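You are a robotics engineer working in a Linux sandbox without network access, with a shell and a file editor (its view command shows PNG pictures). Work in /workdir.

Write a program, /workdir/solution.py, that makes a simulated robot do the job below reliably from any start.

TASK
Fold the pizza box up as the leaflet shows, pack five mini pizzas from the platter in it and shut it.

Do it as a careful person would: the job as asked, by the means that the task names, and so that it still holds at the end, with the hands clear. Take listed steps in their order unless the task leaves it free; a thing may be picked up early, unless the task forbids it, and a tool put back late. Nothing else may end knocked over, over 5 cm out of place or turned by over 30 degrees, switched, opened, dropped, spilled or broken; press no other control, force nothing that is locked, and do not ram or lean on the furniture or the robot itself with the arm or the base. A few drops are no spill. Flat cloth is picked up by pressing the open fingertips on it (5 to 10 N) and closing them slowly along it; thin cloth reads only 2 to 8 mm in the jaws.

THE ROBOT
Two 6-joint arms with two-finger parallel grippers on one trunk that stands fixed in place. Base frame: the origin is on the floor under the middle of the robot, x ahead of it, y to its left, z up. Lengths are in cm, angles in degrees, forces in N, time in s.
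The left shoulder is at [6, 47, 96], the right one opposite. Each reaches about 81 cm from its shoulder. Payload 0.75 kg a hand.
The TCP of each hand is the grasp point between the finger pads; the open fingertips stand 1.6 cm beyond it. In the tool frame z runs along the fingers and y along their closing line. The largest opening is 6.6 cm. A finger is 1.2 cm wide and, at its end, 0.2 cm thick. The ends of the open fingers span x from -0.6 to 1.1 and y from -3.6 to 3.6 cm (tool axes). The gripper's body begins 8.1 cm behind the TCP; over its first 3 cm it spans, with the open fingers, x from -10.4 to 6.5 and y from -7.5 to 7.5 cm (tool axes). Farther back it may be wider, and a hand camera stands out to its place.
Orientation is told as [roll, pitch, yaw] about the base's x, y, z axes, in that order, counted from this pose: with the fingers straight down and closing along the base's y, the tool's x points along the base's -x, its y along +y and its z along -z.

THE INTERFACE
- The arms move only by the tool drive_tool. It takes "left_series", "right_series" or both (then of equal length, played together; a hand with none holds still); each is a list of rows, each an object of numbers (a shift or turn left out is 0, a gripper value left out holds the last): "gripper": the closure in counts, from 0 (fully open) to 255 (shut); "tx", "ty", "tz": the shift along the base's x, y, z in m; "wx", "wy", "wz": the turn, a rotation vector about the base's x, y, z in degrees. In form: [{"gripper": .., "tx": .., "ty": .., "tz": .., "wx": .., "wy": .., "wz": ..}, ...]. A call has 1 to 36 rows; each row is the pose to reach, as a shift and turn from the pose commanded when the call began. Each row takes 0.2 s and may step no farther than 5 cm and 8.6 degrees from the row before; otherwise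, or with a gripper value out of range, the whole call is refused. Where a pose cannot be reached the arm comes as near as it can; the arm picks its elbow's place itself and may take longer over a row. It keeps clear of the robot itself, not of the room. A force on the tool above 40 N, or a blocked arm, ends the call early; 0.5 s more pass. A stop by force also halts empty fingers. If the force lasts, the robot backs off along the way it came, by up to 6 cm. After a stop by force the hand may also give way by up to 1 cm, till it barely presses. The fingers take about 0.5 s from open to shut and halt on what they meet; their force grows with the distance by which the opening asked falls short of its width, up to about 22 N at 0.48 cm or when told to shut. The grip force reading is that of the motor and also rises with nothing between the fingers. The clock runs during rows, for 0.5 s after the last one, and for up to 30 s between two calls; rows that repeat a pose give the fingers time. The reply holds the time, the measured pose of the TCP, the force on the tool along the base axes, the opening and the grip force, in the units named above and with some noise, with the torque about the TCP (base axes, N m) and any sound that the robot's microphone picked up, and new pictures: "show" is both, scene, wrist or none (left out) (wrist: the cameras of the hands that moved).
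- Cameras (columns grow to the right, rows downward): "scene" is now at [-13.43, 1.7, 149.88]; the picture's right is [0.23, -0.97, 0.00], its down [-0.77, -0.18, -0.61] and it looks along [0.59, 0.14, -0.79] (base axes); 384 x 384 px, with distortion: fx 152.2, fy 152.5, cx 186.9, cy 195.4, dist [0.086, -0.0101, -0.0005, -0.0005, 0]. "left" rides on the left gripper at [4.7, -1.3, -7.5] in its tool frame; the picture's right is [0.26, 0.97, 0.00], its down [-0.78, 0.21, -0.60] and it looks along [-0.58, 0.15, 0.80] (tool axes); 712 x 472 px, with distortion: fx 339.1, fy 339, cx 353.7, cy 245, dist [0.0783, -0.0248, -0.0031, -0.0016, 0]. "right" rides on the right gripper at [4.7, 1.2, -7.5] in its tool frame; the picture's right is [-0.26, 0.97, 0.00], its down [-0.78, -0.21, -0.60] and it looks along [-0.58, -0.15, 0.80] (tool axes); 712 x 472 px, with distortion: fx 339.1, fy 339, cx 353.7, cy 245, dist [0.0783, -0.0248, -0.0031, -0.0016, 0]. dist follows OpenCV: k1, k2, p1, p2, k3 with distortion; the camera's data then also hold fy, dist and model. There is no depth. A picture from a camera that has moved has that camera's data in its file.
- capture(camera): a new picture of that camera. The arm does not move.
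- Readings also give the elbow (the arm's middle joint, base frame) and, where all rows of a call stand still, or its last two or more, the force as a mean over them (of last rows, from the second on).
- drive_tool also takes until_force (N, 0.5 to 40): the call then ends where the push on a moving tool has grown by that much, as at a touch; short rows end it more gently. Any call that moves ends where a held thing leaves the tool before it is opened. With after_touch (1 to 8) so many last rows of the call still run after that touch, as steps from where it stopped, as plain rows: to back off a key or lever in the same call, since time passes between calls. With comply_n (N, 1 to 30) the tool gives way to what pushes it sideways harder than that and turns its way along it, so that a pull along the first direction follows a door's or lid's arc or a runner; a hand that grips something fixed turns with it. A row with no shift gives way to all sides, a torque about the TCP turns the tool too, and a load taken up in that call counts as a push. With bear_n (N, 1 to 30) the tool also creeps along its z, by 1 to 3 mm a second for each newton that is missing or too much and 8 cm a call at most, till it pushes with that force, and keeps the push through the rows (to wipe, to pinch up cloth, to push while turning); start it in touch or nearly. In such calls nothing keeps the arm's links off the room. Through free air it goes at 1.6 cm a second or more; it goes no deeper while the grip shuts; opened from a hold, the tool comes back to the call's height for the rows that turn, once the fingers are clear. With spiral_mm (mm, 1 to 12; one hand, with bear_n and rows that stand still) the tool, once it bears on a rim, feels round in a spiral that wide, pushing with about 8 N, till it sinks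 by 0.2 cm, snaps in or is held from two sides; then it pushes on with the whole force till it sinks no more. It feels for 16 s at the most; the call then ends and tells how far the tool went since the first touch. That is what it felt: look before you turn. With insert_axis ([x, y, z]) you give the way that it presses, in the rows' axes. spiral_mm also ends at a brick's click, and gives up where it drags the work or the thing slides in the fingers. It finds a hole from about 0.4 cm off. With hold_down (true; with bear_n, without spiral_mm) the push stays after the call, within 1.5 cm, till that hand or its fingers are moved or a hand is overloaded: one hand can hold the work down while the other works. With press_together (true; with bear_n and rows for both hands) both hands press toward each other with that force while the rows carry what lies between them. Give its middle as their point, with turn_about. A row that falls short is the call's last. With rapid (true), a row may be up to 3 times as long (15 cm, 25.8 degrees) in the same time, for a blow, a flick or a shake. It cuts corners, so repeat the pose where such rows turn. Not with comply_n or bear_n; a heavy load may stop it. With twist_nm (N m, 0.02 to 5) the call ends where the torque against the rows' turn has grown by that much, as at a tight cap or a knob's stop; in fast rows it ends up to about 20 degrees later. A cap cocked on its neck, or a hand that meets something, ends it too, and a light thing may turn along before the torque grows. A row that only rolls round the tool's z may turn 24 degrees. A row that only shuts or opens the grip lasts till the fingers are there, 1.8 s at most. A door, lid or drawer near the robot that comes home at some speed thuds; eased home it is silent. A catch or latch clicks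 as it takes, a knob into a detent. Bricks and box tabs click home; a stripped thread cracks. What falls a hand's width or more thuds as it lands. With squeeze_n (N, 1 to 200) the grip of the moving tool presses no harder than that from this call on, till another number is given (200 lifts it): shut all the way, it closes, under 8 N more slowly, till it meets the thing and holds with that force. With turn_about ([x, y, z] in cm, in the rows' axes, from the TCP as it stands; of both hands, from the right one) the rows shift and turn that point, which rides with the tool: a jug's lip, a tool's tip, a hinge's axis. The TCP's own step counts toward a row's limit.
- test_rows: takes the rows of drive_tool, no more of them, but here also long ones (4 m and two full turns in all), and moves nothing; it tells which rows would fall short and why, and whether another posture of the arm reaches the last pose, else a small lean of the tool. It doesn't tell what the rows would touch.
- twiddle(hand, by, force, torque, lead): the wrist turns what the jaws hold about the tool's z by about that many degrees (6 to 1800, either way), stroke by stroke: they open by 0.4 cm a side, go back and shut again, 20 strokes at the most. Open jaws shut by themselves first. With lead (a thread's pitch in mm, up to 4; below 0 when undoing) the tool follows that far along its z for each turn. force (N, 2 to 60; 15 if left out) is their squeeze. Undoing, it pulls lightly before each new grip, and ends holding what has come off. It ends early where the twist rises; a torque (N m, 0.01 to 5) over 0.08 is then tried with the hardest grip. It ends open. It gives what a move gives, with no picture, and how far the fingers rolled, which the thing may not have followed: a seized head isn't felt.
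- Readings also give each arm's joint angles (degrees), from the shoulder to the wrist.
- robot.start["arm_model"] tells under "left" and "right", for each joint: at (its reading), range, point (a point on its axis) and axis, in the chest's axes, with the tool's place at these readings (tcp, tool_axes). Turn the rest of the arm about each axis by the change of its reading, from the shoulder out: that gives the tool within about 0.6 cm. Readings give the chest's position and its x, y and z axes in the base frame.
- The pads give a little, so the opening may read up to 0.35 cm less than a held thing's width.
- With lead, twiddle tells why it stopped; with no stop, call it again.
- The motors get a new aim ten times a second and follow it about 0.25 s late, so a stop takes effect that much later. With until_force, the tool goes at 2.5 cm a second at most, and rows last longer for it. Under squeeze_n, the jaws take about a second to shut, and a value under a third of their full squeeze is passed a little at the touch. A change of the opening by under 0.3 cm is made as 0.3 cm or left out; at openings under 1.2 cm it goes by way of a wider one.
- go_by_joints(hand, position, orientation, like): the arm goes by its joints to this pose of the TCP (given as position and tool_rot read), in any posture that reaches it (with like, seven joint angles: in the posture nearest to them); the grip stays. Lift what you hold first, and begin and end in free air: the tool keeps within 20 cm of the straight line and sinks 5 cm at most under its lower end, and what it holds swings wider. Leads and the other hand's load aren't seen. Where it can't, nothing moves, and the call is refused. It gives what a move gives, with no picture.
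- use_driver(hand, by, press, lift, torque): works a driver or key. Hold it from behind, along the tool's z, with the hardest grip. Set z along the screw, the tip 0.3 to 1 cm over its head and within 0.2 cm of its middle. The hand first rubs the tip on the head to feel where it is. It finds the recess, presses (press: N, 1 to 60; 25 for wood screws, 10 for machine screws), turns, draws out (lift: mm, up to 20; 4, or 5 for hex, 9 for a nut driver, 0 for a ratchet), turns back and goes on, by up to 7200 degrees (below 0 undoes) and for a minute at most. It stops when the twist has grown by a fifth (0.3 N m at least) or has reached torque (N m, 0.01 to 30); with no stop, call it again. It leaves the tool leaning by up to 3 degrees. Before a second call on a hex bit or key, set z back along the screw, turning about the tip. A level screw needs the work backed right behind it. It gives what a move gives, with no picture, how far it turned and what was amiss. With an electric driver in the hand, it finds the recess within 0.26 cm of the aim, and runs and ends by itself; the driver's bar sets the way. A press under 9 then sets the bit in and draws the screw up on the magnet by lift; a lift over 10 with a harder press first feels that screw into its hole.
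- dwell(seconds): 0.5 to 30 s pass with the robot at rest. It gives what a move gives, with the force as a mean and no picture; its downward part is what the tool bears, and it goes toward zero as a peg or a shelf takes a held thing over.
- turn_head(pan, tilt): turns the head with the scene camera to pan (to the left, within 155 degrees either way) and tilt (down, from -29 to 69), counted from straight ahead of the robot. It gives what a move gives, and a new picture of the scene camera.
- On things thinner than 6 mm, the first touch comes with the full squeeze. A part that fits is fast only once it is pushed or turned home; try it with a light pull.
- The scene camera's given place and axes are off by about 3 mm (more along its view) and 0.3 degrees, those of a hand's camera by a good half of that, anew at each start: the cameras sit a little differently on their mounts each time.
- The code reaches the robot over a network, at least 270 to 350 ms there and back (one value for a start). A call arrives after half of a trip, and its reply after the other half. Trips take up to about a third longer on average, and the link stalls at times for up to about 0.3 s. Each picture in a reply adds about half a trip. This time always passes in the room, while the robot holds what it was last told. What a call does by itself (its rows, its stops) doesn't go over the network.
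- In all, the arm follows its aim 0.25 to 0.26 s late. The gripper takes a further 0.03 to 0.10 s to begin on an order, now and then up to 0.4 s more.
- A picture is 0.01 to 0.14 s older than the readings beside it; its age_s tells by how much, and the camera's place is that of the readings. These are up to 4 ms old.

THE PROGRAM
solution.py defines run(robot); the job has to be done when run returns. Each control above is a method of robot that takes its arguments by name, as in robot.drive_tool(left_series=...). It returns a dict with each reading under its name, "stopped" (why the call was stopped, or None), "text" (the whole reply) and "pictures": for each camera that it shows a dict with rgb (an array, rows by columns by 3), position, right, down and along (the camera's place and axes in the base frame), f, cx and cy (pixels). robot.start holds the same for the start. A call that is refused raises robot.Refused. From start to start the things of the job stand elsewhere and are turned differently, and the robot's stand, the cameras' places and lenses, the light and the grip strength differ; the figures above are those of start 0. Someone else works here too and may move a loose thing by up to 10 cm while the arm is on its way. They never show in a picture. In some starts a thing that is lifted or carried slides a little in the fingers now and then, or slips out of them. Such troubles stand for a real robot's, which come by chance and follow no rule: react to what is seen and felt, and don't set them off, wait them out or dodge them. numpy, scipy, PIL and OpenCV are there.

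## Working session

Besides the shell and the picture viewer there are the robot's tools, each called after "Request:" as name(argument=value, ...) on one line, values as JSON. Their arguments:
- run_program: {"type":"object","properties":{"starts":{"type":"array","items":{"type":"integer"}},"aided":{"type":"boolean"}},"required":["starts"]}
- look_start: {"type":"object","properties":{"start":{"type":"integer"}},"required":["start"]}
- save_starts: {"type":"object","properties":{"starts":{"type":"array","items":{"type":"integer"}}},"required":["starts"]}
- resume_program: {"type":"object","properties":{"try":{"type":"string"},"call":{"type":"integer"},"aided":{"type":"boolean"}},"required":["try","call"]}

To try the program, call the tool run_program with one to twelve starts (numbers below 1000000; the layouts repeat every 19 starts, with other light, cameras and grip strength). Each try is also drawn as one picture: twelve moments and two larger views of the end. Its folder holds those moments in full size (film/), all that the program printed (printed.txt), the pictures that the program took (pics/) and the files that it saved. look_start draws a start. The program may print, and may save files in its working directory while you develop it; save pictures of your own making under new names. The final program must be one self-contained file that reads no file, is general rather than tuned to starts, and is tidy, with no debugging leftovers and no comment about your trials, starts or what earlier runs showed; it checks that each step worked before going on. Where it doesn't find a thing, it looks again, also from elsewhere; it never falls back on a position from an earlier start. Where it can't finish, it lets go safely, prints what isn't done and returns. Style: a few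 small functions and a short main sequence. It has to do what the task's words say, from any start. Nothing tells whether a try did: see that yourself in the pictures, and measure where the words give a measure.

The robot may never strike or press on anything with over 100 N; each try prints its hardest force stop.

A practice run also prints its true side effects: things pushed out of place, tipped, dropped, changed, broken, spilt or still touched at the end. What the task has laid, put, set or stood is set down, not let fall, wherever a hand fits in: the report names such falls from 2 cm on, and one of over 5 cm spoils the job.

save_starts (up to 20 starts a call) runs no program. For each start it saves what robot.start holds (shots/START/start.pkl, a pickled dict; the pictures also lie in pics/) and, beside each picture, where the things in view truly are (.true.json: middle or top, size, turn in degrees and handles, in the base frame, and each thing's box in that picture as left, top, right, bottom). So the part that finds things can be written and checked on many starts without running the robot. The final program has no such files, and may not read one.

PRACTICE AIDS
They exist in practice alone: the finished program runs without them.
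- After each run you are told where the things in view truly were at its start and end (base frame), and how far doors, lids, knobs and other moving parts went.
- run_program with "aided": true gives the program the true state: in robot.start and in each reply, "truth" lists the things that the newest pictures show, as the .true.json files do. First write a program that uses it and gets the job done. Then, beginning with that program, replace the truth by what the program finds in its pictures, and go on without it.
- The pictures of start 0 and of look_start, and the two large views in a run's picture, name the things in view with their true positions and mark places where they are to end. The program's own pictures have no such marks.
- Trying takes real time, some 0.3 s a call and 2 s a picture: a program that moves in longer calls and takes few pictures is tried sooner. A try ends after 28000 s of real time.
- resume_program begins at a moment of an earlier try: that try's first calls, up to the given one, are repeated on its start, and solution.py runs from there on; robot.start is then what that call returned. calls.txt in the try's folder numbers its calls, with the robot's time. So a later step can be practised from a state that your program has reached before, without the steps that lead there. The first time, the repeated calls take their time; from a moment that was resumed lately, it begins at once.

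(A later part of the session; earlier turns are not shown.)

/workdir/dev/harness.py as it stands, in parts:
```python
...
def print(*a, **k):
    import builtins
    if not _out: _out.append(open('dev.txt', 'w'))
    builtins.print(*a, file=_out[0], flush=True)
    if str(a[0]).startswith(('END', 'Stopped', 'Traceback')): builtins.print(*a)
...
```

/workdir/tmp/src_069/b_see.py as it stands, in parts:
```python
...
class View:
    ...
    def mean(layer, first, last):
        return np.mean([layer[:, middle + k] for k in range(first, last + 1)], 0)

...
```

```bash
cd /workdir; cat > dev/t_trial.py <<'E'
import json,glob,sys,numpy as np
T=[]
for f in sorted(glob.glob('/workdir/runs/%s_start*/dev.txt'%sys.argv[1])):
    s=f.split('/')[-2]
    for l in open(f):
        if 'TRIAL' in l:
            d=json.loads(l[l.index('{'):]); d['start']=s; T.append(d)
print(len(T))
for d in T:
    A=d['A']
    d['ok']= bool(A) and min(A[2],A[3])>6
    d['stop']= A is None
    d['lift']= bool(A) and A[1]>1.5
keys=[k for k in T[0] if k not in('A','ok','stop','lift','why')]
for k in keys:
    vals=sorted(set(d[k] for d in T))
    print(k, '  '.join('%s: n%d ok%.2f lift%.2f stop%.2f |'%(v,len(S),np.mean([d['ok'] for d in S]),np.mean([d['lift'] for d in S]),np.mean([d['stop'] for d in S])) for v in vals for S in [[d for d in T if d[k]==v]]))
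import collections
print(collections.Counter(d.get('why','')[:40] for d in T))
E
python3 dev/t_trial.py 070; grep -h TRIAL runs/070_start55/dev.txt | cut -c1-200 | head -60
```

```text
378
lean -5: n61 ok0.43 lift0.49 stop0.36 |  0: n252 ok0.44 lift0.47 stop0.31 |  5: n65 ok0.43 lift0.52 stop0.25 |
bias -2: n139 ok0.26 lift0.32 stop0.45 |  0: n116 ok0.47 lift0.48 stop0.28 |  2: n123 ok0.60 lift0.67 stop0.18 |
dip -3: n122 ok0.24 lift0.33 stop0.43 |  0: n256 ok0.53 lift0.56 stop0.25 |
sq2 7: n125 ok0.40 lift0.43 stop0.32 |  10: n112 ok0.44 lift0.47 stop0.35 |  14: n141 ok0.46 lift0.54 stop0.27 |
sq3 10: n99 ok0.45 lift0.51 stop0.28 |  13: n95 ok0.43 lift0.49 stop0.31 |  17: n101 ok0.43 lift0.47 stop0.31 |  21: n83 ok0.42 lift0.47 stop0.35 |
step 1.1: n134 ok0.42 lift0.49 stop0.27 |  2.1: n138 ok0.48 lift0.51 stop0.29 |  3.1: n106 ok0.40 lift0.44 stop0.39 |
lat 0: n138 ok0.40 lift0.46 stop0.31 |  4: n113 ok0.46 lift0.50 stop0.32 |  8: n127 ok0.45 lift0.50 stop0.30 |
name wing+: n182 ok0.56 lift0.65 stop0.02 |  wing-: n196 ok0.32 lift0.33 stop0.58 |
start 070_start16: n56 ok0.43 lift0.45 stop0.16 |  070_start34: n56 ok0.36 lift0.46 stop0.39 |  070_start37: n56 ok0.50 lift0.50 stop0.32 |  070_start41: n42 ok0.43 lift0.48 stop0.31 |  070_start43: n56 ok0.45 lift0.54 stop0.32 |  070_start49: n56 ok0.39 lift0.41 stop0.39 |  070_start55: n56 ok0.48 lift0.55 stop0.27 |
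Counter({'': 261, 'stopped in row 5 (left hand): the force ': 29, 'stopped in row 4 (left hand): the force ': 27, 'stopped in row 9 (left hand): the force ': 12, 'it found no way there; nothing moved': 11, 'stopped in row 2 (left hand): the force ': 9, 'stopped in row 6 (left hand): the force ': 8, 'stopped in row 10 (left hand): the force': 7, 'stopped in row 8 (left hand): the force ': 7, 'stopped in row 3 (left hand): the force ': 4, 'stopped in row 7 (left hand): the force ': 3})
TRIAL {"lean": -5, "bias": 0, "dip": 0, "sq2": 14, "sq3": 13, "step": 3.1, "lat": 4, "name": "wing-", "A": null, "why": "stopped in row 6 (left hand): the force on the tool passed i"}
TRIAL {"lean": -5, "bias": -2, "dip": -3, "sq2": 10, "sq3": 13, "step": 2.1, "lat": 0, "name": "wing-", "A": null, "why": "stopped in row 4 (left hand): the force on the tool passed i"}
TRIAL {"lean": 5, "bias": 0, "dip": 0, "sq2": 14, "sq3": 10, "step": 1.1, "lat": 8, "name": "wing-", "A": null, "why": "stopped in row 7 (left hand): the force on the tool passed i"}
TRIAL {"lean": 0, "bias": 2, "dip": -3, "sq2": 7, "sq3": 17, "step": 2.1, "lat": 4, "name": "wing-", "A": [0.0, 3.3, 8.8, 8.9, -0.0]}
TRIAL {"lean": 0, "bias": -2, "dip": -3, "sq2": 10, "sq3": 21, "step": 1.1, "lat": 4, "name": "wing-", "A": null, "why": "stopped in row 7 (left hand): the force on the tool passed i"}
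TRIAL {"lean": -5, "bias": -2, "dip": -3, "sq2": 10, "sq3": 17, "step": 1.1, "lat": 4, "name": "wing-", "A": null, "why": "stopped in row 7 (left hand): the force on the tool passed i"}
TRIAL {"lean": 0, "bias": -2, "dip": -3, "sq2": 14, "sq3": 17, "step": 1.1, "lat": 8, "name": "wing-", "A": null, "why": "stopped in row 5 (left hand): the force on the tool passed i"}
TRIAL {"lean": 0, "bias": -2, "dip": 0, "sq2": 10, "sq3": 10, "step": 3.1, "lat": 4, "name": "wing-", "A": null, "why": "stopped in row 5 (left hand): the force on the tool passed i"}
TRIAL {"lean": 5, "bias": 0, "dip": 0, "sq2": 10, "sq3": 17, "step": 1.1, "lat": 8, "name": "wing-", "A": null, "why": "stopped in row 5 (left hand): the force on the tool passed i"}
TRIAL {"lean": 0, "bias": 2, "dip": 0, "sq2": 14, "sq3": 21, "step": 1.1, "lat": 8, "name": "wing-", "A": [1.3, 2.9, 8.7, 8.8, 0.6]}
TRIAL {"lean": 0, "bias": 0, "dip": 0, "sq2": 14, "sq3": 17, "step": 2.1, "lat": 4, "name": "wing-", "A": [0.6, 4.1, 9.4, 9.4, 0.4]}
TRIAL {"lean": -5, "bias": 0, "dip": 0, "sq2": 7, "sq3": 21, "step": 3.1, "lat": 8, "name": "wing-", "A": null, "why": "stopped in row 6 (left hand): the force on the tool passed i"}
TRIAL {"lean": 5, "bias": 2, "dip": 0, "sq2": 10, "sq3": 13, "step": 2.1, "lat": 4, "name": "wing-", "A": [0.4, 2.4, 7.7, 7.8, 1.2]}
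TRIAL {"lean": 0, "bias": 0, "dip": 0, "sq2": 14, "sq3": 17, "step": 2.1, "lat": 8, "name": "wing-", "A": [1.2, 4.5, 9.8, 9.9, 1.4]}
TRIAL {"lean": -5, "bias": 0, "dip": 0, "sq2": 14, "sq3": 17, "step": 1.1, "lat": 4, "name": "wing+", "A": [0.1, 4.3, 9.9, 10.1, -0.0]}
TRIAL {"lean": 0, "bias": 0, "dip": 0, "sq2": 7, "sq3": 13, "step": 1.1, "lat": 4, "name": "wing+", "A": [-0.0, 0.0, 0.1, 0.1, -0.0]}
TRIAL {"lean": 0, "bias": -2, "dip": 0, "sq2": 10, "sq3": 21, "step": 3.1, "lat": 8, "name": "wing+", "A": [-0.0, 4.8, 9.6, 9.7, 0.8]}
TRIAL {"lean": -5, "bias": 0, "dip": -3, "sq2": 7, "sq3": 21, "step": 3.1, "lat": 0, "name": "wing+", "A": [0.8, 0.8, 0.8, 0.8, 0.8]}
TRIAL {"lean": -5, "bias": 0, "dip": 0, "sq2": 14, "sq3": 10, "step": 1.1, "lat": 4, "name": "wing+", "A": [0.1, 3.6, 9.2, 9.5, 0.8]}
TRIAL {"lean": 0, "bias": 0, "dip": 0, "sq2": 14, "sq3": 17, "step": 3.1, "lat": 4, "name": "wing+", "A": [0.8, 3.9, 8.0, 8.0, 1.4]}
TRIAL {"lean": 5, "bias": -2, "dip": 0, "sq2": 7, "sq3": 13, "step": 3.1, "lat": 0, "name": "wing+", "A": [0.7, 5.1, 10.2, 10.2, 1.4]}
TRIAL {"lean": 5, "bias": 0, "dip": -3, "sq2": 7, "sq3": 21, "step": 1.1, "lat": 4, "name": "wing+", "A": [0.0, 0.2, 0.2, 0.2, 0.4]}
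TRIAL {"lean": -5, "bias": 2, "dip": 0, "sq2": 7, "sq3": 17, "step": 1.1, "lat": 4, "name": "wing+", "A": [0.7, 2.2, 8.2, 8.3, -0.0]}
TRIAL {"lean": 0, "bias": 2, "dip": 0, "sq2": 14, "sq3": 13, "step": 3.1, "lat": 4, "name": "wing+", "A": [0.3, 1.9, 6.7, 6.9, -0.0]}
TRIAL {"lean": -5, "bias": 2, "dip": 0, "sq2": 7, "sq3": 10, "step": 1.1, "lat": 0, "name": "wing+", "A": [0.4, 2.6, 8.1, 8.2, -0.0]}
TRIAL {"lean": 0, "bias": -2, "dip": 0, "sq2": 7, "sq3": 13, "step": 2.1, "lat": 0, "name": "wing+", "A": [-0.0, 0.0, 0.1, 0.1, -0.0]}
TRIAL {"lean": 0, "bias": -2, "dip": 0, "sq2": 14, "sq3": 10, "step": 2.1, "lat": 8, "name": "wing+", "A": [-0.0, 4.6, 9.5, 9.8, 1.3]}
TRIAL {"lean": 5, "bias": -2, "dip": 0, "sq2": 10, "sq3": 10, "step": 3.1, "lat": 0, "name": "wing+", "A": [-0.1, 0.1, 0.1, 0.1, 0.1]}
TRIAL {"lean": 0, "bias": -2, "dip": 0, "sq2": 14, "sq3": 10, "step": 3.1, "lat": 8, "name": "wing-", "A": null, "why": "stopped in row 5 (left hand): the force on the tool passed i"}
TRIAL {"lean": 0, "bias": 2, "dip": 0, "sq2": 7, "sq3": 10, "step": 1.1, "lat": 0, "name": "wing-", "A": [1.0, 3.0, 8.8, 8.9, 1.4]}
TRIAL {"lean": 0, "bias": 2, "dip": -3, "sq2": 7, "sq3": 13, "step": 2.1, "lat": 4, "name": "wing-", "A": [0.0, 3.5, 8.8, 8.9, 1.3]}
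TRIAL {"lean": 0, "bias": -2, "dip": 0, "sq2": 14, "sq3": 21, "step": 1.1, "lat": 0, "name": "wing-", "A": null, "why": "stopped in row 4 (left hand): the force on the tool passed i"}
TRIAL {"lean": 0, "bias": -2, "dip": -3, "sq2": 10, "sq3": 17, "step": 3.1, "lat": 8, "name": "wing-", "A": null, "why": "stopped in row 5 (left hand): the force on the tool passed i"}
TRIAL {"lean": 0, "bias": 2, "dip": 0, "sq2": 14, "sq3": 21, "step": 2.1, "lat": 0, "name": "wing-", "A": [0.0, 2.0, 7.7, 7.8, 1.3]}
TRIAL {"lean": 0, "bias": 0, "dip": 0, "sq2": 14, "sq3": 17, "step": 2.1, "lat": 0, "name": "wing-", "A": [-0.0, 3.8, 9.3, 9.4, 1.1]}
TRIAL {"lean": 0, "bias": -2, "dip": 0, "sq2": 10, "sq3": 17, "step": 2.1, "lat": 8, "name": "wing-", "A": null, "why": "stopped in row 5 (left hand): the force on the tool passed i"}
TRIAL {"lean": 5, "bias": 2, "dip": 0, "sq2": 10, "sq3": 13, "step": 2.1, "lat": 8, "name": "wing-", "A": [-0.1, 1.7, 6.8, 6.9, -0.0]}
TRIAL {"lean": 0, "bias": -2, "dip": 0, "sq2": 7, "sq3": 21, "step": 3.1, "lat": 8, "name": "wing-", "A": null, "why": "stopped in row 6 (left hand): the force on the tool passed i"}
TRIAL {"lean": 0, "bias": -2, "dip": 0, "sq2": 10, "sq3": 17, "step": 2.1, "lat": 4, "name": "wing-", "A": null, "why": "stopped in row 5 (left hand): the force on the tool passed i"}
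TRIAL {"lean": 0, "bias": 2, "dip": -3, "sq2": 7, "sq3": 13, "step": 2.1, "lat": 8, "name": "wing-", "A": [0.0, 3.6, 9.0, 9.1, 0.6]}
TRIAL {"lean": 0, "bias": 2, "dip": 0, "sq2": 14, "sq3": 17, "step": 3.1, "lat": 4, "name": "wing-", "A": [0.6, 2.8, 8.2, 8.3, 1.4]}
TRIAL {"lean": 0, "bias": 2, "dip": -3, "sq2": 14, "sq3": 13, "step": 2.1, "lat": 0, "name": "wing-", "A": [0.0, 3.3, 8.0, 8.2, 1.2]}
TRIAL {"lean": 5, "bias": -2, "dip": 0, "sq2": 7, "sq3": 21, "step": 2.1, "lat": 0, "name": "wing+", "A": [-0.0, 0.8, 5.2, 5.3, 0.3]}
TRIAL {"lean": 5, "bias": -2, "dip": -3, "sq2": 14, "sq3": 13, "step": 3.1, "lat": 8, "name": "wing+", "A": [0.3, 4.5, 1.1, 1.1, -0.1]}
TRIAL {"lean": 5, "bias": -2, "dip": 0, "sq2": 7, "sq3": 21, "step": 1.1, "lat": 4, "name": "wing+", "A": [-0.1, 4.7, 9.0, 9.1, 1.4]}
TRIAL {"lean": 5, "bias": 0, "dip": 0, "sq2": 7, "sq3": 10, "step": 1.1, "lat": 8, "name": "wing+", "A": [0.0, 0.4, 0.1, 0.1, -0.0]}
TRIAL {"lean": 0, "bias": -2, "dip": -3, "sq2": 14, "sq3": 13, "step": 1.1, "lat": 0, "name": "wing+", "A": [-0.0, 4.5, 0.9, 0.9, -0.1]}
TRIAL {"lean": -5, "bias": 2, "dip": 0, "sq2": 7, "sq3": 13, "step": 3.1, "lat": 0, "name": "wing+", "A": [0.1, 2.0, 7.7, 7.7, -0.0]}
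TRIAL {"lean": 0, "bias": 2, "dip": 0, "sq2": 10, "sq3": 17, "step": 2.1, "lat": 4, "name": "wing+", "A": [-0.0, 0.0, 0.1, 0.1, -0.0]}
TRIAL {"lean": 0, "bias": -2, "dip": 0, "sq2": 14, "sq3": 21, "step": 2.1, "lat": 0, "name": "wing+", "A": [-0.0, 5.0, 9.7, 9.7, 1.4]}
TRIAL {"lean": 0, "bias": 0, "dip": 0, "sq2": 10, "sq3": 17, "step": 2.1, "lat": 4, "name": "wing+", "A": [0.2, 4.2, 9.7, 10.1, -0.0]}
TRIAL {"lean": 0, "bias": -2, "dip": -3, "sq2": 14, "sq3": 10, "step": 2.1, "lat": 4, "name": "wing+", "A": [-0.0, 4.4, 1.0, 1.0, -0.1]}
TRIAL {"lean": 0, "bias": 0, "dip": 0, "sq2": 10, "sq3": 17, "step": 1.1, "lat": 0, "name": "wing+", "A": [0.0, 3.7, 9.4, 9.7, 1.3]}
TRIAL {"lean": 0, "bias": 0, "dip": -3, "sq2": 10, "sq3": 17, "step": 1.1, "lat": 8, "name": "wing+", "A": [0.1, 0.2, 0.2, 0.2, -0.2]}
TRIAL {"lean": 0, "bias": 2, "dip": 0, "sq2": 7, "sq3": 17, "step": 1.1, "lat": 0, "name": "wing+", "A": [0.5, 2.8, 1.2, 1.2, -0.0]}
TRIAL {"lean": 0, "bias": 0, "dip": -3, "sq2": 10, "sq3": 17, "step": 1.1, "lat": 4, "name": "wing+", "A": [-0.0, 0.0, 0.1, 0.1, -0.0]}
```

```bash
cd /workdir; sed -n 1,140p src/c_moves.py; sed -n 1,75p src/e_job.py
```

```text
# ---------------------------------------------------------------- movements
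# A pose is (TCP, tool axes, gap of the jaws, push of the fingertips), in the box's own axes.
# A movement is a list of stages. The hand flies to its first pose and then goes in straight lines.

SKIN = CARD / 2
WALL = 5.1
PIZZA_HEIGHT, PLATTER_HEIGHT = 1.55, 1.2
ROLL_AT = 5.0
PAD_GIVE = 0.008
ACROSS, FORWARD = flat((1, 0)), flat((0, -1))
BETWEEN_TIPS = np.array([0.3, 0, TIP])
FLAPS = {'side-': ((-9.65, 5), FORWARD, 4.8), 'side+': ((9.65, 7), FORWARD, 4.8), 'front': ((0, -10.16), ACROSS, 10.04),
         'inner': ((0, -15.64), ACROSS, 4.56), 'flap': ((0, 34.3), ACROSS, 4.1),
         'wing-': ((-9.2, 26), FORWARD, 3.95), 'wing+': ((9.2, 26), FORWARD, 3.95)}


def stage(*poses, step=1.0, turn=5.0, **options):
    return poses, step, turn, options


def pose(point, axes, spot, gap, push=NO_PUSH):
    """The pose that puts a spot of the tool at a point."""
    return point - axes @ spot, axes, gap, push


def jaws(out, along, rise, lean):
    """Tool axes that close along out, raised by rise, with the fingers leaning toward along; and the side of the outer finger."""
    (c, s), (lean_c, lean_s) = cos_sin(rise), cos_sin(lean)
    closing, fingers = out * c + UP * s, (out * s - UP * c) * lean_c + along * lean_s
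    outer = 1 if np.cross(closing, fingers) @ along < 0 else -1
    return np.array([np.cross(outer * closing, fingers), outer * closing, fingers]).T, outer


def lowest(axes, gap, sides=(-1, 1)):
    """The lowest spot of the fingertips."""
    corners = np.array([(x, side * (gap / 2 + y), TIP) for x in (-0.2, 0.8) for y in (0, 0.25) for side in sides])
    height = corners @ axes[2]
    return corners[height < height.min() + 0.03].mean(0)


def pad(gap, side, lean):
    """The spot at the end of one finger's pad."""
    return BETWEEN_TIPS + [np.clip(lean / 10, -0.5, 0.5), side * gap / 2, 0]


def flap(name):
    """Where a crease is worked, the directions outward and along it, and the length of its flap."""
    crease, along, length = FLAPS[name]
    return flat(crease) + UP * SKIN, flat(PANELS[name][2]), along, length


def wall_axes(out, angle):
    """The directions up a wall that is folded by angle, and away from its outer face."""
    c, s = cos_sin(angle)
    return out * c + UP * s, out * s - UP * c


def folded(name, point, **angles):
    return Box((0, 0, 0), 0, angles).point(name, point)


def spring_back(angle):
    """About where a crease comes to rest after it was folded so far."""
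    return 0.56 * (angle - 10)


def pressing(point, axes, force, away=UP * 8):
    """Press on a point with shut fingers; then leave."""
    def at(shift, push=NO_PUSH):
        return pose(point + shift, axes, lowest(axes, 0), 0, push)

    return [stage(at(UP * 6.5), at(UP * 0.7), at(UP * 0), at(UP * 0, -UP * force)),
            stage(at(UP * 0), at(UP * 0.7), at(away), step=2)]


def dragging(first, last, axes, force=11):
    """Press open fingertips on the card and slide them, and the card with them, from one point to another."""
    def at(point, lift, push=NO_PUSH):
        return pose(point + UP * (CARD + lift), axes, lowest(axes, OPEN), OPEN, push)

    slide = [at(point, 0, force * (0.7 * unit(last - first) - UP)) for point in (first, last, last, last)]
    return [stage(at(first, 8), at(first, 0.7), at(first, 0), at(first, 0, -UP * force)),
            stage(*slide, step=1.2),
            stage(at(last, 0, -UP * force), at(last, 0), at(last, 0.7), at(last, 8), step=2)]


def shoving(points, axes):
    """Slide shut fingertips over the table along a row of points, pushing the card's edge ahead of them."""
    def at(point, lift, push=NO_PUSH):
        return pose(point + UP * lift, axes, lowest(axes, 0), 0, push)

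    first, last = points[0], points[-1]
    slide = [at(b, 0, 6 * (0.7 * unit(b - a) - UP)) for a, b in zip(points, points[1:])]
    return [stage(at(first, 8), at(first, 0.7), at(first, 0), at(first, 0, -UP * 6)),
            stage(*slide, *slide[-1:] * 2, at(last, 0), at(last - unit(last - points[-2]) * 0.7, 0.5), at(last, 8), step=1.2)]


def nicking(name, lean, squeeze):
    """Break the crease of a flap that lies flat: one fingertip holds the card down, the other pad lifts the edge by friction."""
    crease, out, along, length = flap(name)
    behind = 6.15 - length

    def at(a, press, short=0.0, gap=None, lift=0.0):
        edge = np.array([behind, -SKIN]) + np.dot((length, SKIN), wall_axes(np.array([1, 0, 0]), a))[::2]
        axes, outer = jaws(out, along, heading(edge), lean)
        gap = gap or np.linalg.norm(edge) - 0.1
        point = crease - out * (behind + 0.1) + UP * (SKIN + lift - PAD_GIVE * press)
        return pose(point, axes, lowest(axes, gap, [-outer]), gap - short, -UP * press - out * np.interp(a, [0, 8], [4, 9]) * (short > 0))

    return [stage(*[at(0, 0, 0, OPEN, lift) for lift in (7, 1, 0)], at(0, 7, 0, OPEN), *[at(0, 7)] * 3),
            stage(*[at(0, press) for press in (13, 19, 24)], *[at(a, 24, 1.3) for a in (0, 0, 0, 1.5, 3, 4.5)], squeeze_n=10),
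            stage(*[at(a, 24, 1.3) for a in steps(4.5, 40, 2)], squeeze_n=squeeze),
            stage(at(40, 10, 1.3)),
            stage(*[at(40, 6, 0, OPEN)] * 3, at(40, 0, 0, OPEN, 0.5), at(40, 0, 0, OPEN, 6), squeeze_n=200)]


def curl_path(length, angle, top, steepest=36):
    """One fingertip stays on the card behind a crease while the other pad sweeps the flap up to top.

    Gives how far behind the crease, and the rise of the closing line, the gap and the flap's angle along the way.
    """
    def face(radius, a):
        c, s = cos_sin(a)
        return np.array([behind + radius * c + SKIN * s, radius * s - SKIN * c - SKIN])

    def rise_for(edge, depth):
        return heading(edge) - np.degrees(np.arcsin(min(depth / np.linalg.norm(edge), 1)))

    behind = min(6.15 - length * cos_sin(angle)[0] - SKIN * cos_sin(angle)[1], length + 0.5)
    rise = max(-2.5, rise_for(face(length, angle), max(length - behind * cos_sin(steepest)[1], 0.8)))
    depth, path, radius = face(length, angle) @ cos_sin(rise + 90), [], None
    for a in np.arange(angle, top + 0.5, 4):
        if radius is None:
            rise = max(rise, rise_for(face(length, a), depth))
            if rise > steepest and a - steepest < 58:
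                break
            rise = min(rise, steepest)
            gap = face(length, a) @ cos_sin(rise)
            radius = behind * cos_sin(rise)[1] if a - rise > 90 else None
        if radius is not None:
# ---------------------------------------------------------------- the job

def about(angles, spread=10):
    """A guess that creases are near these angles."""
    return {name: (angle, angle - spread, angle + spread) for name, angle in angles.items()}


SIDES = {'-': -1, '+': 1}
PIZZAS = 5
SPOTS = [(3.9, 4.8), (-3.9, 4.8), (0, 0.1), (3.9, -4.6), (-3.9, -4.6)]
ROLLED = about({'front': 90, 'top': 87, 'inner': 92, 'side-': 90, 'side+': 90, 'front ear-': 90, 'front ear+': 90}, 2)
SPRUNG = {'front': (52, 20, 80), 'top': (57, 10, 80), 'side-': (74, 60, 92), 'side+': (74, 60, 92), 'inner': (50, 0, 70),
          'front ear-': (74, 50, 100), 'front ear+': (74, 50, 100)}
OPEN_LID = [about({'back': back, 'lid': lid, 'flap': 52}, 12) for back, lid in ((50, 52), (46, 37), (74, 64), (24, 4))]


def leans(best):
    return best + np.array([0, 8, -8, 16, -16, 24, 32])


def look_at_flap(bench, arm, name):
    """Look at a flap from both its sides: from one alone, a low flap looks much like a high one."""
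    crease, out = flap(name)[:2]
    bench.look(arm, crease, facing=heading(-out if out @ (crease - bench.box.local(arm.shoulder)) > -15 else out))


def nick(bench, arm, name, *also):
    """Leave a flat flap standing a little off the table; also names a crease that may share the bend."""
    def expect(lifted):
        bench.expect({name: (12, 7, 25) if lifted else (0, -3, 20), **{other: (3 * lifted, -2, 10) for other in also}})

    def once(attempt):
        expect(False)
        bench.begin(arm, (nicking(name, lean, (13, 20, 15, 24)[attempt % 4]) for lean in (0, 4, -4, 10, -10)))
        bench.go_on(arm, 3)
        expect(arm.width > arm.gap + 0.4)

    bench.insist('lift the edge of the ' + name, lambda: bench.box.angles[name] >= 6.5, once, lambda: look_at_flap(bench, arm, name), 9)


def curl(bench, arm, name, least, top, lean):
    """Curl a flap, again and again, till it rests at least so far up."""
    def once(_):
        angle = bench.box.angles[name]
        rest = spring_back(curl_path(FLAPS[name][2], angle, top)[1][-1][2])
        bench.expect({name: (rest, min(angle - 6, 20), rest + 20)})
        bench.do(arm, (curling(name, angle, top, lean) for lean in leans(lean)))

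    nick(bench, arm, name)
    bench.insist('fold the ' + name, lambda: bench.box.angles[name] >= least, once, lambda: look_at_flap(bench, arm, name), 8)


def raise_sides(bench):
    """Fold the sides well past upright, as they spring back. The front's edge is lifted first, while nothing is in the way."""
    nick(bench, bench.right, 'inner', 'top')
    bench.park(bench.right)
    curl(bench, bench.left, 'side-', 66, 150, 10)
    curl(bench, bench.left, 'side+', 66, 150, 0)


def tuck_ear(bench, arm, name, least, top, lean):
    side, end = SIDES[name[-1]], 1 if 'back' in name else -1

    def once(attempt):
        angle, wall, farther = bench.box.angles[name], bench.box.angles['side' + name[-1]], min(top + 8 * attempt, 178)
        bench.hold(bench.other(arm), *((-7, 20, 38) if end > 0 else (6, 18, 37)))
        bench.expect({name: (spring_back(farther), min(angle - 6, 20), 110)})
        bench.do(arm, (tucking_ear(side, end, wall, angle, farther, lean) for lean in leans(lean)))

    bench.insist('tuck the ' + name, lambda: bench.box.angles[name] >= least, once, lambda: bench.look(arm, (side * 7, end * 7, 2), 16, 12))


def tuck_ears(bench):
    tuck_ear(bench, bench.left, 'back ear+', 86, 178, 20)
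    tuck_ear(bench, bench.left, 'back ear-', 86, 178, 10)
```

```bash
cd /workdir; cat >> dev/t_trial.py <<'E'
T=[d for d in T if 'no way' not in d.get('why','')]
for name in sorted(set(d['name'] for d in T)):
  for b in sorted(set(d['bias'] for d in T)):
    for dip in sorted(set(d.get('dip',0) for d in T)):
        S=[d for d in T if d['name']==name and d['bias']==b and d.get('dip',0)==dip]
        if S: print(name,b,dip,len(S),'ok %.2f lift %.2f stop %.2f'%tuple(np.mean([d[k] for d in S]) for k in('ok','lift','stop')), 'A3 of ok %.1f'%np.mean([d['A'][3] for d in S if d['ok']] or [0]))
for k in ('sq2','sq3','lat','step','lean'):
  for name in sorted(set(d['name'] for d in T)):
    S0=[d for d in T if d['name']==name and d['bias']>=0 and d.get('dip',0)==0]
    print(name,k,'  '.join('%s: n%d ok%.2f lift%.2f stop%.2f |'%(v,len(S),np.mean([d['ok'] for d in S]),np.mean([d['lift'] for d in S]),np.mean([d['stop'] for d in S])) for v in sorted(set(d[k] for d in S0)) for S in [[d for d in S0 if d[k]==v]]))
E
python3 dev/t_trial.py 070 | tail -24; sed -n 60,300p src/a_arm.py
```

```text
start 070_start16: n56 ok0.43 lift0.45 stop0.16 |  070_start34: n56 ok0.36 lift0.46 stop0.39 |  070_start37: n56 ok0.50 lift0.50 stop0.32 |  070_start41: n42 ok0.43 lift0.48 stop0.31 |  070_start43: n56 ok0.45 lift0.54 stop0.32 |  070_start49: n56 ok0.39 lift0.41 stop0.39 |  070_start55: n56 ok0.48 lift0.55 stop0.27 |
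Counter({'': 261, 'stopped in row 5 (left hand): the force ': 29, 'stopped in row 4 (left hand): the force ': 27, 'stopped in row 9 (left hand): the force ': 12, 'it found no way there; nothing moved': 11, 'stopped in row 2 (left hand): the force ': 9, 'stopped in row 6 (left hand): the force ': 8, 'stopped in row 10 (left hand): the force': 7, 'stopped in row 8 (left hand): the force ': 7, 'stopped in row 3 (left hand): the force ': 4, 'stopped in row 7 (left hand): the force ': 3})
wing+ -2 -3 20 ok 0.10 lift 0.50 stop 0.00 A3 of ok 10.1
wing+ -2 0 51 ok 0.65 lift 0.67 stop 0.02 A3 of ok 9.8
wing+ 0 -3 21 ok 0.33 lift 0.43 stop 0.00 A3 of ok 9.3
wing+ 0 0 35 ok 0.71 lift 0.71 stop 0.03 A3 of ok 9.3
wing+ 2 -3 15 ok 0.73 lift 0.73 stop 0.00 A3 of ok 9.5
wing+ 2 0 40 ok 0.60 lift 0.72 stop 0.05 A3 of ok 8.0
wing- -2 -3 21 ok 0.00 lift 0.00 stop 0.95 A3 of ok 0.0
wing- -2 0 43 ok 0.02 lift 0.02 stop 0.88 A3 of ok 8.3
wing- 0 -3 16 ok 0.00 lift 0.00 stop 1.00 A3 of ok 0.0
wing- 0 0 42 ok 0.52 lift 0.52 stop 0.31 A3 of ok 9.5
wing- 2 -3 25 ok 0.36 lift 0.40 stop 0.48 A3 of ok 9.1
wing- 2 0 38 ok 0.79 lift 0.84 stop 0.08 A3 of ok 8.4
wing+ sq2 7: n29 ok0.55 lift0.66 stop0.03 |  10: n20 ok0.70 lift0.75 stop0.05 |  14: n26 ok0.73 lift0.77 stop0.04 |
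wing- sq2 7: n22 ok0.59 lift0.59 stop0.23 |  10: n23 ok0.61 lift0.65 stop0.22 |  14: n35 ok0.71 lift0.74 stop0.17 |
wing+ sq3 10: n21 ok0.76 lift0.81 stop0.00 |  13: n11 ok0.64 lift0.64 stop0.09 |  17: n26 ok0.62 lift0.69 stop0.04 |  21: n17 ok0.59 lift0.71 stop0.06 |
wing- sq3 10: n25 ok0.60 lift0.64 stop0.24 |  13: n20 ok0.65 lift0.65 stop0.15 |  17: n22 ok0.73 lift0.77 stop0.18 |  21: n13 ok0.62 lift0.62 stop0.23 |
wing+ lat 0: n27 ok0.67 lift0.78 stop0.00 |  4: n23 ok0.74 lift0.78 stop0.00 |  8: n25 ok0.56 lift0.60 stop0.12 |
wing- lat 0: n29 ok0.66 lift0.69 stop0.24 |  4: n21 ok0.62 lift0.62 stop0.14 |  8: n30 ok0.67 lift0.70 stop0.20 |
wing+ step 1.1: n35 ok0.57 lift0.66 stop0.06 |  2.1: n18 ok0.72 lift0.78 stop0.00 |  3.1: n22 ok0.73 lift0.77 stop0.05 |
wing- step 1.1: n27 ok0.67 lift0.74 stop0.15 |  2.1: n29 ok0.72 lift0.72 stop0.14 |  3.1: n24 ok0.54 lift0.54 stop0.33 |
wing+ lean -5: n13 ok0.62 lift0.85 stop0.00 |  0: n53 ok0.62 lift0.66 stop0.06 |  5: n9 ok0.89 lift0.89 stop0.00 |
wing- lean -5: n8 ok0.75 lift0.75 stop0.25 |  0: n57 ok0.63 lift0.67 stop0.18 |  5: n15 ok0.67 lift0.67 stop0.27 |
# ---------------------------------------------------------------- the arms

DOWN = np.diag([-1.0, 1.0, -1.0])
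OPEN = 6.6
TIP = 1.6
UPPER_ARM, FOREARM, HAND, ELBOW_BEND = 30.594, 30.0, 19.97, np.radians(11.31)
LIMITS = np.radians([[-175, 175], [-104, 70], [26, 178], [-175, 175], [-105, 126], [-175, 175]])
GIVE = np.radians([0.75, 0.15, 0.15, 0.8, 0.4, 0.0]) / 100
FINGER_BALLS = (0.15, 1.1, 0.5), (0.4, 0, 0.8), (0.7, -1.6, 1.15), (0.9, -3.6, 1.7), (0.7, -6.0, 2.3)
BODY_BALLS = ([(0, y, -9.5, 2.4) for y in (-5.8, -3, 0, 3, 5.8)] + [(0, 0, z, 3.3) for z in (-12.5, -16, -20)]
              + [(-8.0, 0, -11.3, 3.0), (-4.5, 0, -12.3, 1.6), (5.2, 1.2, -8.3, 1.5), (3, 1.0, -9.5, 1.3)])
ERROR_SIZE = np.r_[np.radians([1, 1, 1, 2.5, 2.5, 2.5]), [0.2] * 3, np.radians([0.2, 0.2, 0.2, 0.1, 0.5])]


def pointing(azimuth, tilt, roll=0.0):
    """Tool axes with the fingers leaning by tilt from straight down toward azimuth."""
    return rz(np.radians(azimuth)) @ ry(-np.radians(tilt)) @ rz(np.radians(roll)) @ DOWN


class Arm:
    """Kinematics of one arm, with the errors of its readings and the sag of its soft joints.

    error holds six joint offsets, the shift and turn of the hand camera, and two bends under weight.
    """

    def __init__(self, name, reply):
        self.name, self.sign = name, 1.0 if name == 'right' else -1.0
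        self.shoulder = np.array([6.0, -47.0 * self.sign, 96.0])
        self.error, self.softness, self.lags = np.zeros(14), np.ones((2, 6)), []
        self.gap = OPEN
        self.read(reply)
        self.halt()

    def read(self, reply):
        rough = np.radians(np.delete(reply[self.name + '_joint angles'], 2))
        axes = Rotation.from_euler('xyz', reply[self.name + '_tool_rot'], degrees=True).as_matrix() @ DOWN
        fine = self.inverse(np.array(reply[self.name + '_position']), axes, rough)
        self.q = rough if fine is None or np.abs(fine - rough).max() > 0.02 else fine
        self.width = reply[self.name + '_grip_width']

    def halt(self):
        """Take the present place as the goal; the commanded pose is then known only roughly."""
        self.goal, self.way, self.push, self.adrift = self.q.copy(), np.zeros(6), NO_PUSH, True
        self.command = self.forward(self.q + self.lead(self.q))

    def chain(self, q):
        """TCP, tool axes, and the axis and place of each joint."""
        s = self.sign
        waist = rz(s * q[0])
        elbow = self.shoulder + waist @ ry(q[1] + ELBOW_BEND)[:, 2] * UPPER_ARM
        fore = waist @ ry(q[1] + q[2])
        wrist = elbow + fore[:, 2] * FOREARM
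        rolled = fore @ rz(s * q[3])
        axes = rolled @ ry(q[4]) @ rz(s * q[5])
        hinges = np.array([s * UP, waist[:, 1], waist[:, 1], s * fore[:, 2], rolled[:, 1], s * axes[:, 2]])
        return wrist + axes[:, 2] * HAND, axes, hinges, np.array([self.shoulder] * 2 + [elbow] + [wrist] * 3)

    def forward(self, q):
        return self.chain(q)[:2]

    def inverse(self, p, axes, near):
        w = p - axes[:, 2] * HAND - self.shoulder
        span = np.linalg.norm(w)
        if span > UPPER_ARM + FOREARM - 0.05:
            return None
        waist = np.arctan2(w[1], w[0])
        elbow = np.arccos(np.clip((span ** 2 - UPPER_ARM ** 2 - FOREARM ** 2) / (2 * UPPER_ARM * FOREARM), -1, 1))
        upper = np.arctan2(np.hypot(w[0], w[1]), w[2]) - np.arctan2(FOREARM * np.sin(elbow), UPPER_ARM + FOREARM * np.cos(elbow))
        m = (rz(waist) @ ry(upper + elbow)).T @ axes
        rolls, pitch = np.arctan2([m[1, 2], m[2, 1]], [m[0, 2], -m[2, 0]]), np.arccos(np.clip(m[2, 2], -1, 1))
        postures = []
        for flip in (0, 1):
            a, b = self.sign * ((rolls + flip * np.pi + np.pi) % (2 * np.pi) - np.pi)
            postures.append(np.array([self.sign * waist, upper - ELBOW_BEND, elbow + ELBOW_BEND, a, pitch * (1 - 2 * flip), b]))
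        return postures[0] if near is None else min(postures, key=lambda q: np.abs(q - near).sum())

    def balls(self, q, gap):
        """Balls (x, y, z, radius) that roughly fill the hand and the forearm."""
        p, axes, _, places = self.chain(q)
        hand = np.array([(0.3, side * (gap / 2 + y), z, r) for side in (-1, 1) for y, z, r in FINGER_BALLS] + BODY_BALLS) * [1, self.sign, 1, 1]
        return np.vstack([np.c_[p + hand[:, :3] @ axes.T, hand[:, 3]], np.c_[np.linspace(places[3], places[2], 8), np.full(8, 3.0)]])

    def clearance(self, plan, other):
        """How near the rows of a plan bring this arm to the other one."""
        mine, others = np.vstack([self.balls(q, gap) for q, gap, _ in plan])[:, None], other.balls(other.goal, other.gap)
        return (np.linalg.norm(mine[..., :3] - others[:, :3], axis=-1) - mine[..., 3] - others[:, 3]).min()

    def weight(self, q):
        """Torque of the arm's own weight at each joint, in N m."""
        _, axes, hinges, places = self.chain(q)
        torque = np.zeros(6)
        for mass, centre, joints in ((0.8, (places[1] + places[2]) / 2, 2), (0.9, places[2] * 0.45 + places[3] * 0.55, 3),
                                     (0.75, places[3] + axes[:, 2] * 8, 6)):
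            arm = centre - places
            torque[:joints] += mass * 0.0981 * (hinges[:, 1] * arm[:, 0] - hinges[:, 0] * arm[:, 1])[:joints]
        return torque

    def offset(self, q):
        """True joint angles less their readings."""
        torque = self.weight(q)
        return self.error[:6] + [0, 0, self.error[12] * (torque[2] - 3.3), 0, self.error[13] * torque[4], 0]

    def pose(self, q):
        """The true TCP and tool axes at the readings q."""
        return self.forward(q + self.offset(q))

    def solve(self, p, axes, near=None):
        """The readings at which the tool truly has this pose."""
        q = self.inverse(p, axes, near)
        if q is None or np.any(q < LIMITS[:, 0]) or np.any(q > LIMITS[:, 1]):
            raise OutOfReach('the %s hand cannot reach %s' % (self.name, np.round(p)))
        return q - self.offset(q)

    def camera(self, picture, q):
        """The true axes and place of the hand camera in a picture taken at the readings q."""
        (p0, axes0), (p1, axes1), (axes, eye) = self.forward(q), self.pose(q), camera_of(picture)
        return axes1 @ rotation(self.error[9:12]) @ axes0.T @ axes, p1 + axes1 @ (axes0.T @ (eye - p0) + self.error[6:9])

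    def sag_and_friction(self, q):
        torque = self.weight(q)
        return np.radians([-0.148 * torque * [0, 1, 1, 0, 0, 0],
                           self.way * (np.abs(torque) * [0, 0.112, 0.125, 0, 0, 0] + [0.1, 0, 0, 0.2, 0.19, 0.2])])

    def lead(self, q):
        """How far the command has to run ahead for the joints to come to rest at q."""
        return (self.sag_and_friction(q) * self.softness).sum(0)

    def strain(self, q, push):
        """The further lead that makes the fingertips push with this force."""
        p, axes, hinges, places = self.chain(q)
        return GIVE * (np.cross(hinges, p + axes[:, 2] * TIP - places) @ push)

    def learn_softness(self):
        """Refit the sag and friction of shoulder and elbow from a free move that has just ended."""
        self.lags.append((self.sag_and_friction(self.goal), self.inverse(*self.command, self.goal) - self.q))
        for j in (1, 2):
            model = np.array([parts[:, j] for parts, _ in self.lags]) / np.radians(0.2)
            found = np.array([lag[j] for _, lag in self.lags]) / np.radians(0.2)
            self.softness[:, j] = np.linalg.solve(model.T @ model + 25 * np.eye(2), model.T @ found + 25)

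    def aim(self, q, gap, push):
        """Make q the goal; gives the pose and gap to command for it."""
        strain = self.strain(q, push)
        moved = q + strain - self.goal - self.strain(self.goal, self.push)
        self.way = np.clip(self.way + moved / np.radians(0.12), -1, 1)
        if push[2] < -9:
            self.way[1:3] = np.sign(strain[1:3])
        self.goal, self.push, self.gap = q, push, gap
        return (*self.forward(q + self.lead(q) + strain), self.gap)

    def line(self, row, poses, step=1.0, turn=5.0):
        """A plan of rows (joints, gap, push) from a row along straight lines through poses (TCP, axes, gap, push)."""
        q, _, push0 = row
        (p0, axes0), plan = self.pose(q), []
        for p, axes, gap, push in poses:
            spin = rotvec(axes @ axes0.T)
            count = max(np.linalg.norm(p - p0) / step, np.linalg.norm(push - push0) / 8, np.degrees(np.linalg.norm(spin)) / turn)
            for s in np.linspace(0, 1, int(count - 0.02) + 2)[1:]:
                before, q = q, self.solve(p0 + (p - p0) * s, rotation(spin * s) @ axes0, q)
                if np.abs(q - before).max() > 0.5:
                    raise OutOfReach('the %s wrist would flip near %s' % (self.name, np.round(p)))
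                plan.append((q, gap, push0 + (push - push0) * s))
            p0, axes0, push0 = p, axes, push
        return plan

    def swing(self, q1, gap):
        """A plan of rows that turns all joints evenly to q1, in a low arch."""
        q0 = self.goal
        poses = [self.forward(q0 + (q1 - q0) * s) for s in np.linspace(0, 1, 11)]
        count = 10 * max(max(np.linalg.norm(a[0] - b[0]) / 2.8, np.degrees(np.linalg.norm(rotvec(a[1] @ b[1].T))) / 6)
                         for a, b in zip(poses, poses[1:]))
        arch = np.array([0, -min(0.006 * count, 0.06), 0, 0, 0, 0])
        return [(q0 + (q1 - q0) * s + arch * np.sin(np.pi * s), gap, NO_PUSH) for s in np.linspace(0, 1, int(count) + 2)[1:]]


class Rig:
    """Sends plans to the robot and keeps track of what each arm was told."""

    def __init__(self, robot):
        self.robot, self.heard = robot, ''
        self.arms = self.left, self.right = Arm('left', robot.start), Arm('right', robot.start)

    def call(self, control, **arguments):
        try:
            reply = control(**arguments)
        except self.robot.Refused as refusal:
            for arm in self.arms:
                arm.halt()
            raise Trouble(refusal) from None
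        for arm in self.arms:
            arm.read(reply)
        self.heard += ''.join(line for line in reply['text'].split('\n') if line.startswith('heard'))
        return reply

    def restate(self, arm, like):
        """Command the arm's pose anew, in full, after the robot has changed it."""
        p, axes = arm.command
        self.call(self.robot.go_by_joints, hand=arm.name, position=p.tolist(), like=np.insert(np.degrees(like), 2, 0).tolist(),
                  orientation=Rotation.from_matrix(axes @ DOWN).as_euler('xyz', degrees=True).tolist())
        arm.adrift = False

    def fly(self, arm, q, gap):
        """Go through free air to the joints q."""
        self.play(arm, arm.swing(q, gap))
        if arm.adrift or np.abs(arm.q - q).max() > 0.35:
            self.restate(arm, q)

    def play(self, arm, plan, **options):
        """Play a plan of one arm; gives the last reply. Card that springs from the fingers is no reason to give up."""
        rows = self.spaced(arm.command, [arm.aim(*row) for row in plan])
        for _ in range(len(rows) // 36 + 8):
            reply = self.call(self.robot.drive_tool, **{arm.name + '_series': [self.row(arm, *row) for row in rows[:36]]}, **options)
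            stop = reply['stopped']
            if stop and 'left the tool' not in stop:
                for each in self.arms:
                    each.halt()
                raise Trouble(stop)
            done = min(int(stop.split('row ')[1].split()[0]) if stop else 36, len(rows))
            arm.command, rows = rows[done - 1][:2], rows[done:]
            arm.adrift |= 'out of reach' in reply['text']
            for each in self.arms if stop else ():
                self.restate(each, each.q)
            if not rows:
                return reply
        raise Trouble('the move kept being stopped')

    @staticmethod
    def spaced(was, rows):
        """The poses to command, with more put in where one row would step too far."""
        spaced = []
        for p, axes, gap in rows:
            shift, spin = p - was[0], rotvec(axes @ was[1].T)
            count = int(max(np.linalg.norm(shift) / 4.8, np.linalg.norm(spin) / 0.145))
            spaced += [(was[0] + shift * s, rotation(spin * s) @ was[1], gap) for s in np.linspace(0, 1, count + 2)[1:]]
            was = p, axes
        return spaced

    @staticmethod
    def row(arm, p, axes, gap):
        values = np.clip(255 * (1 - gap / OPEN), 0, 255), *(p - arm.command[0]) / 100, *np.degrees(rotvec(axes @ arm.command[1].T))
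        return dict(zip(('gripper', 'tx', 'ty', 'tz', 'wx', 'wy', 'wz'), map(float, values)))
```

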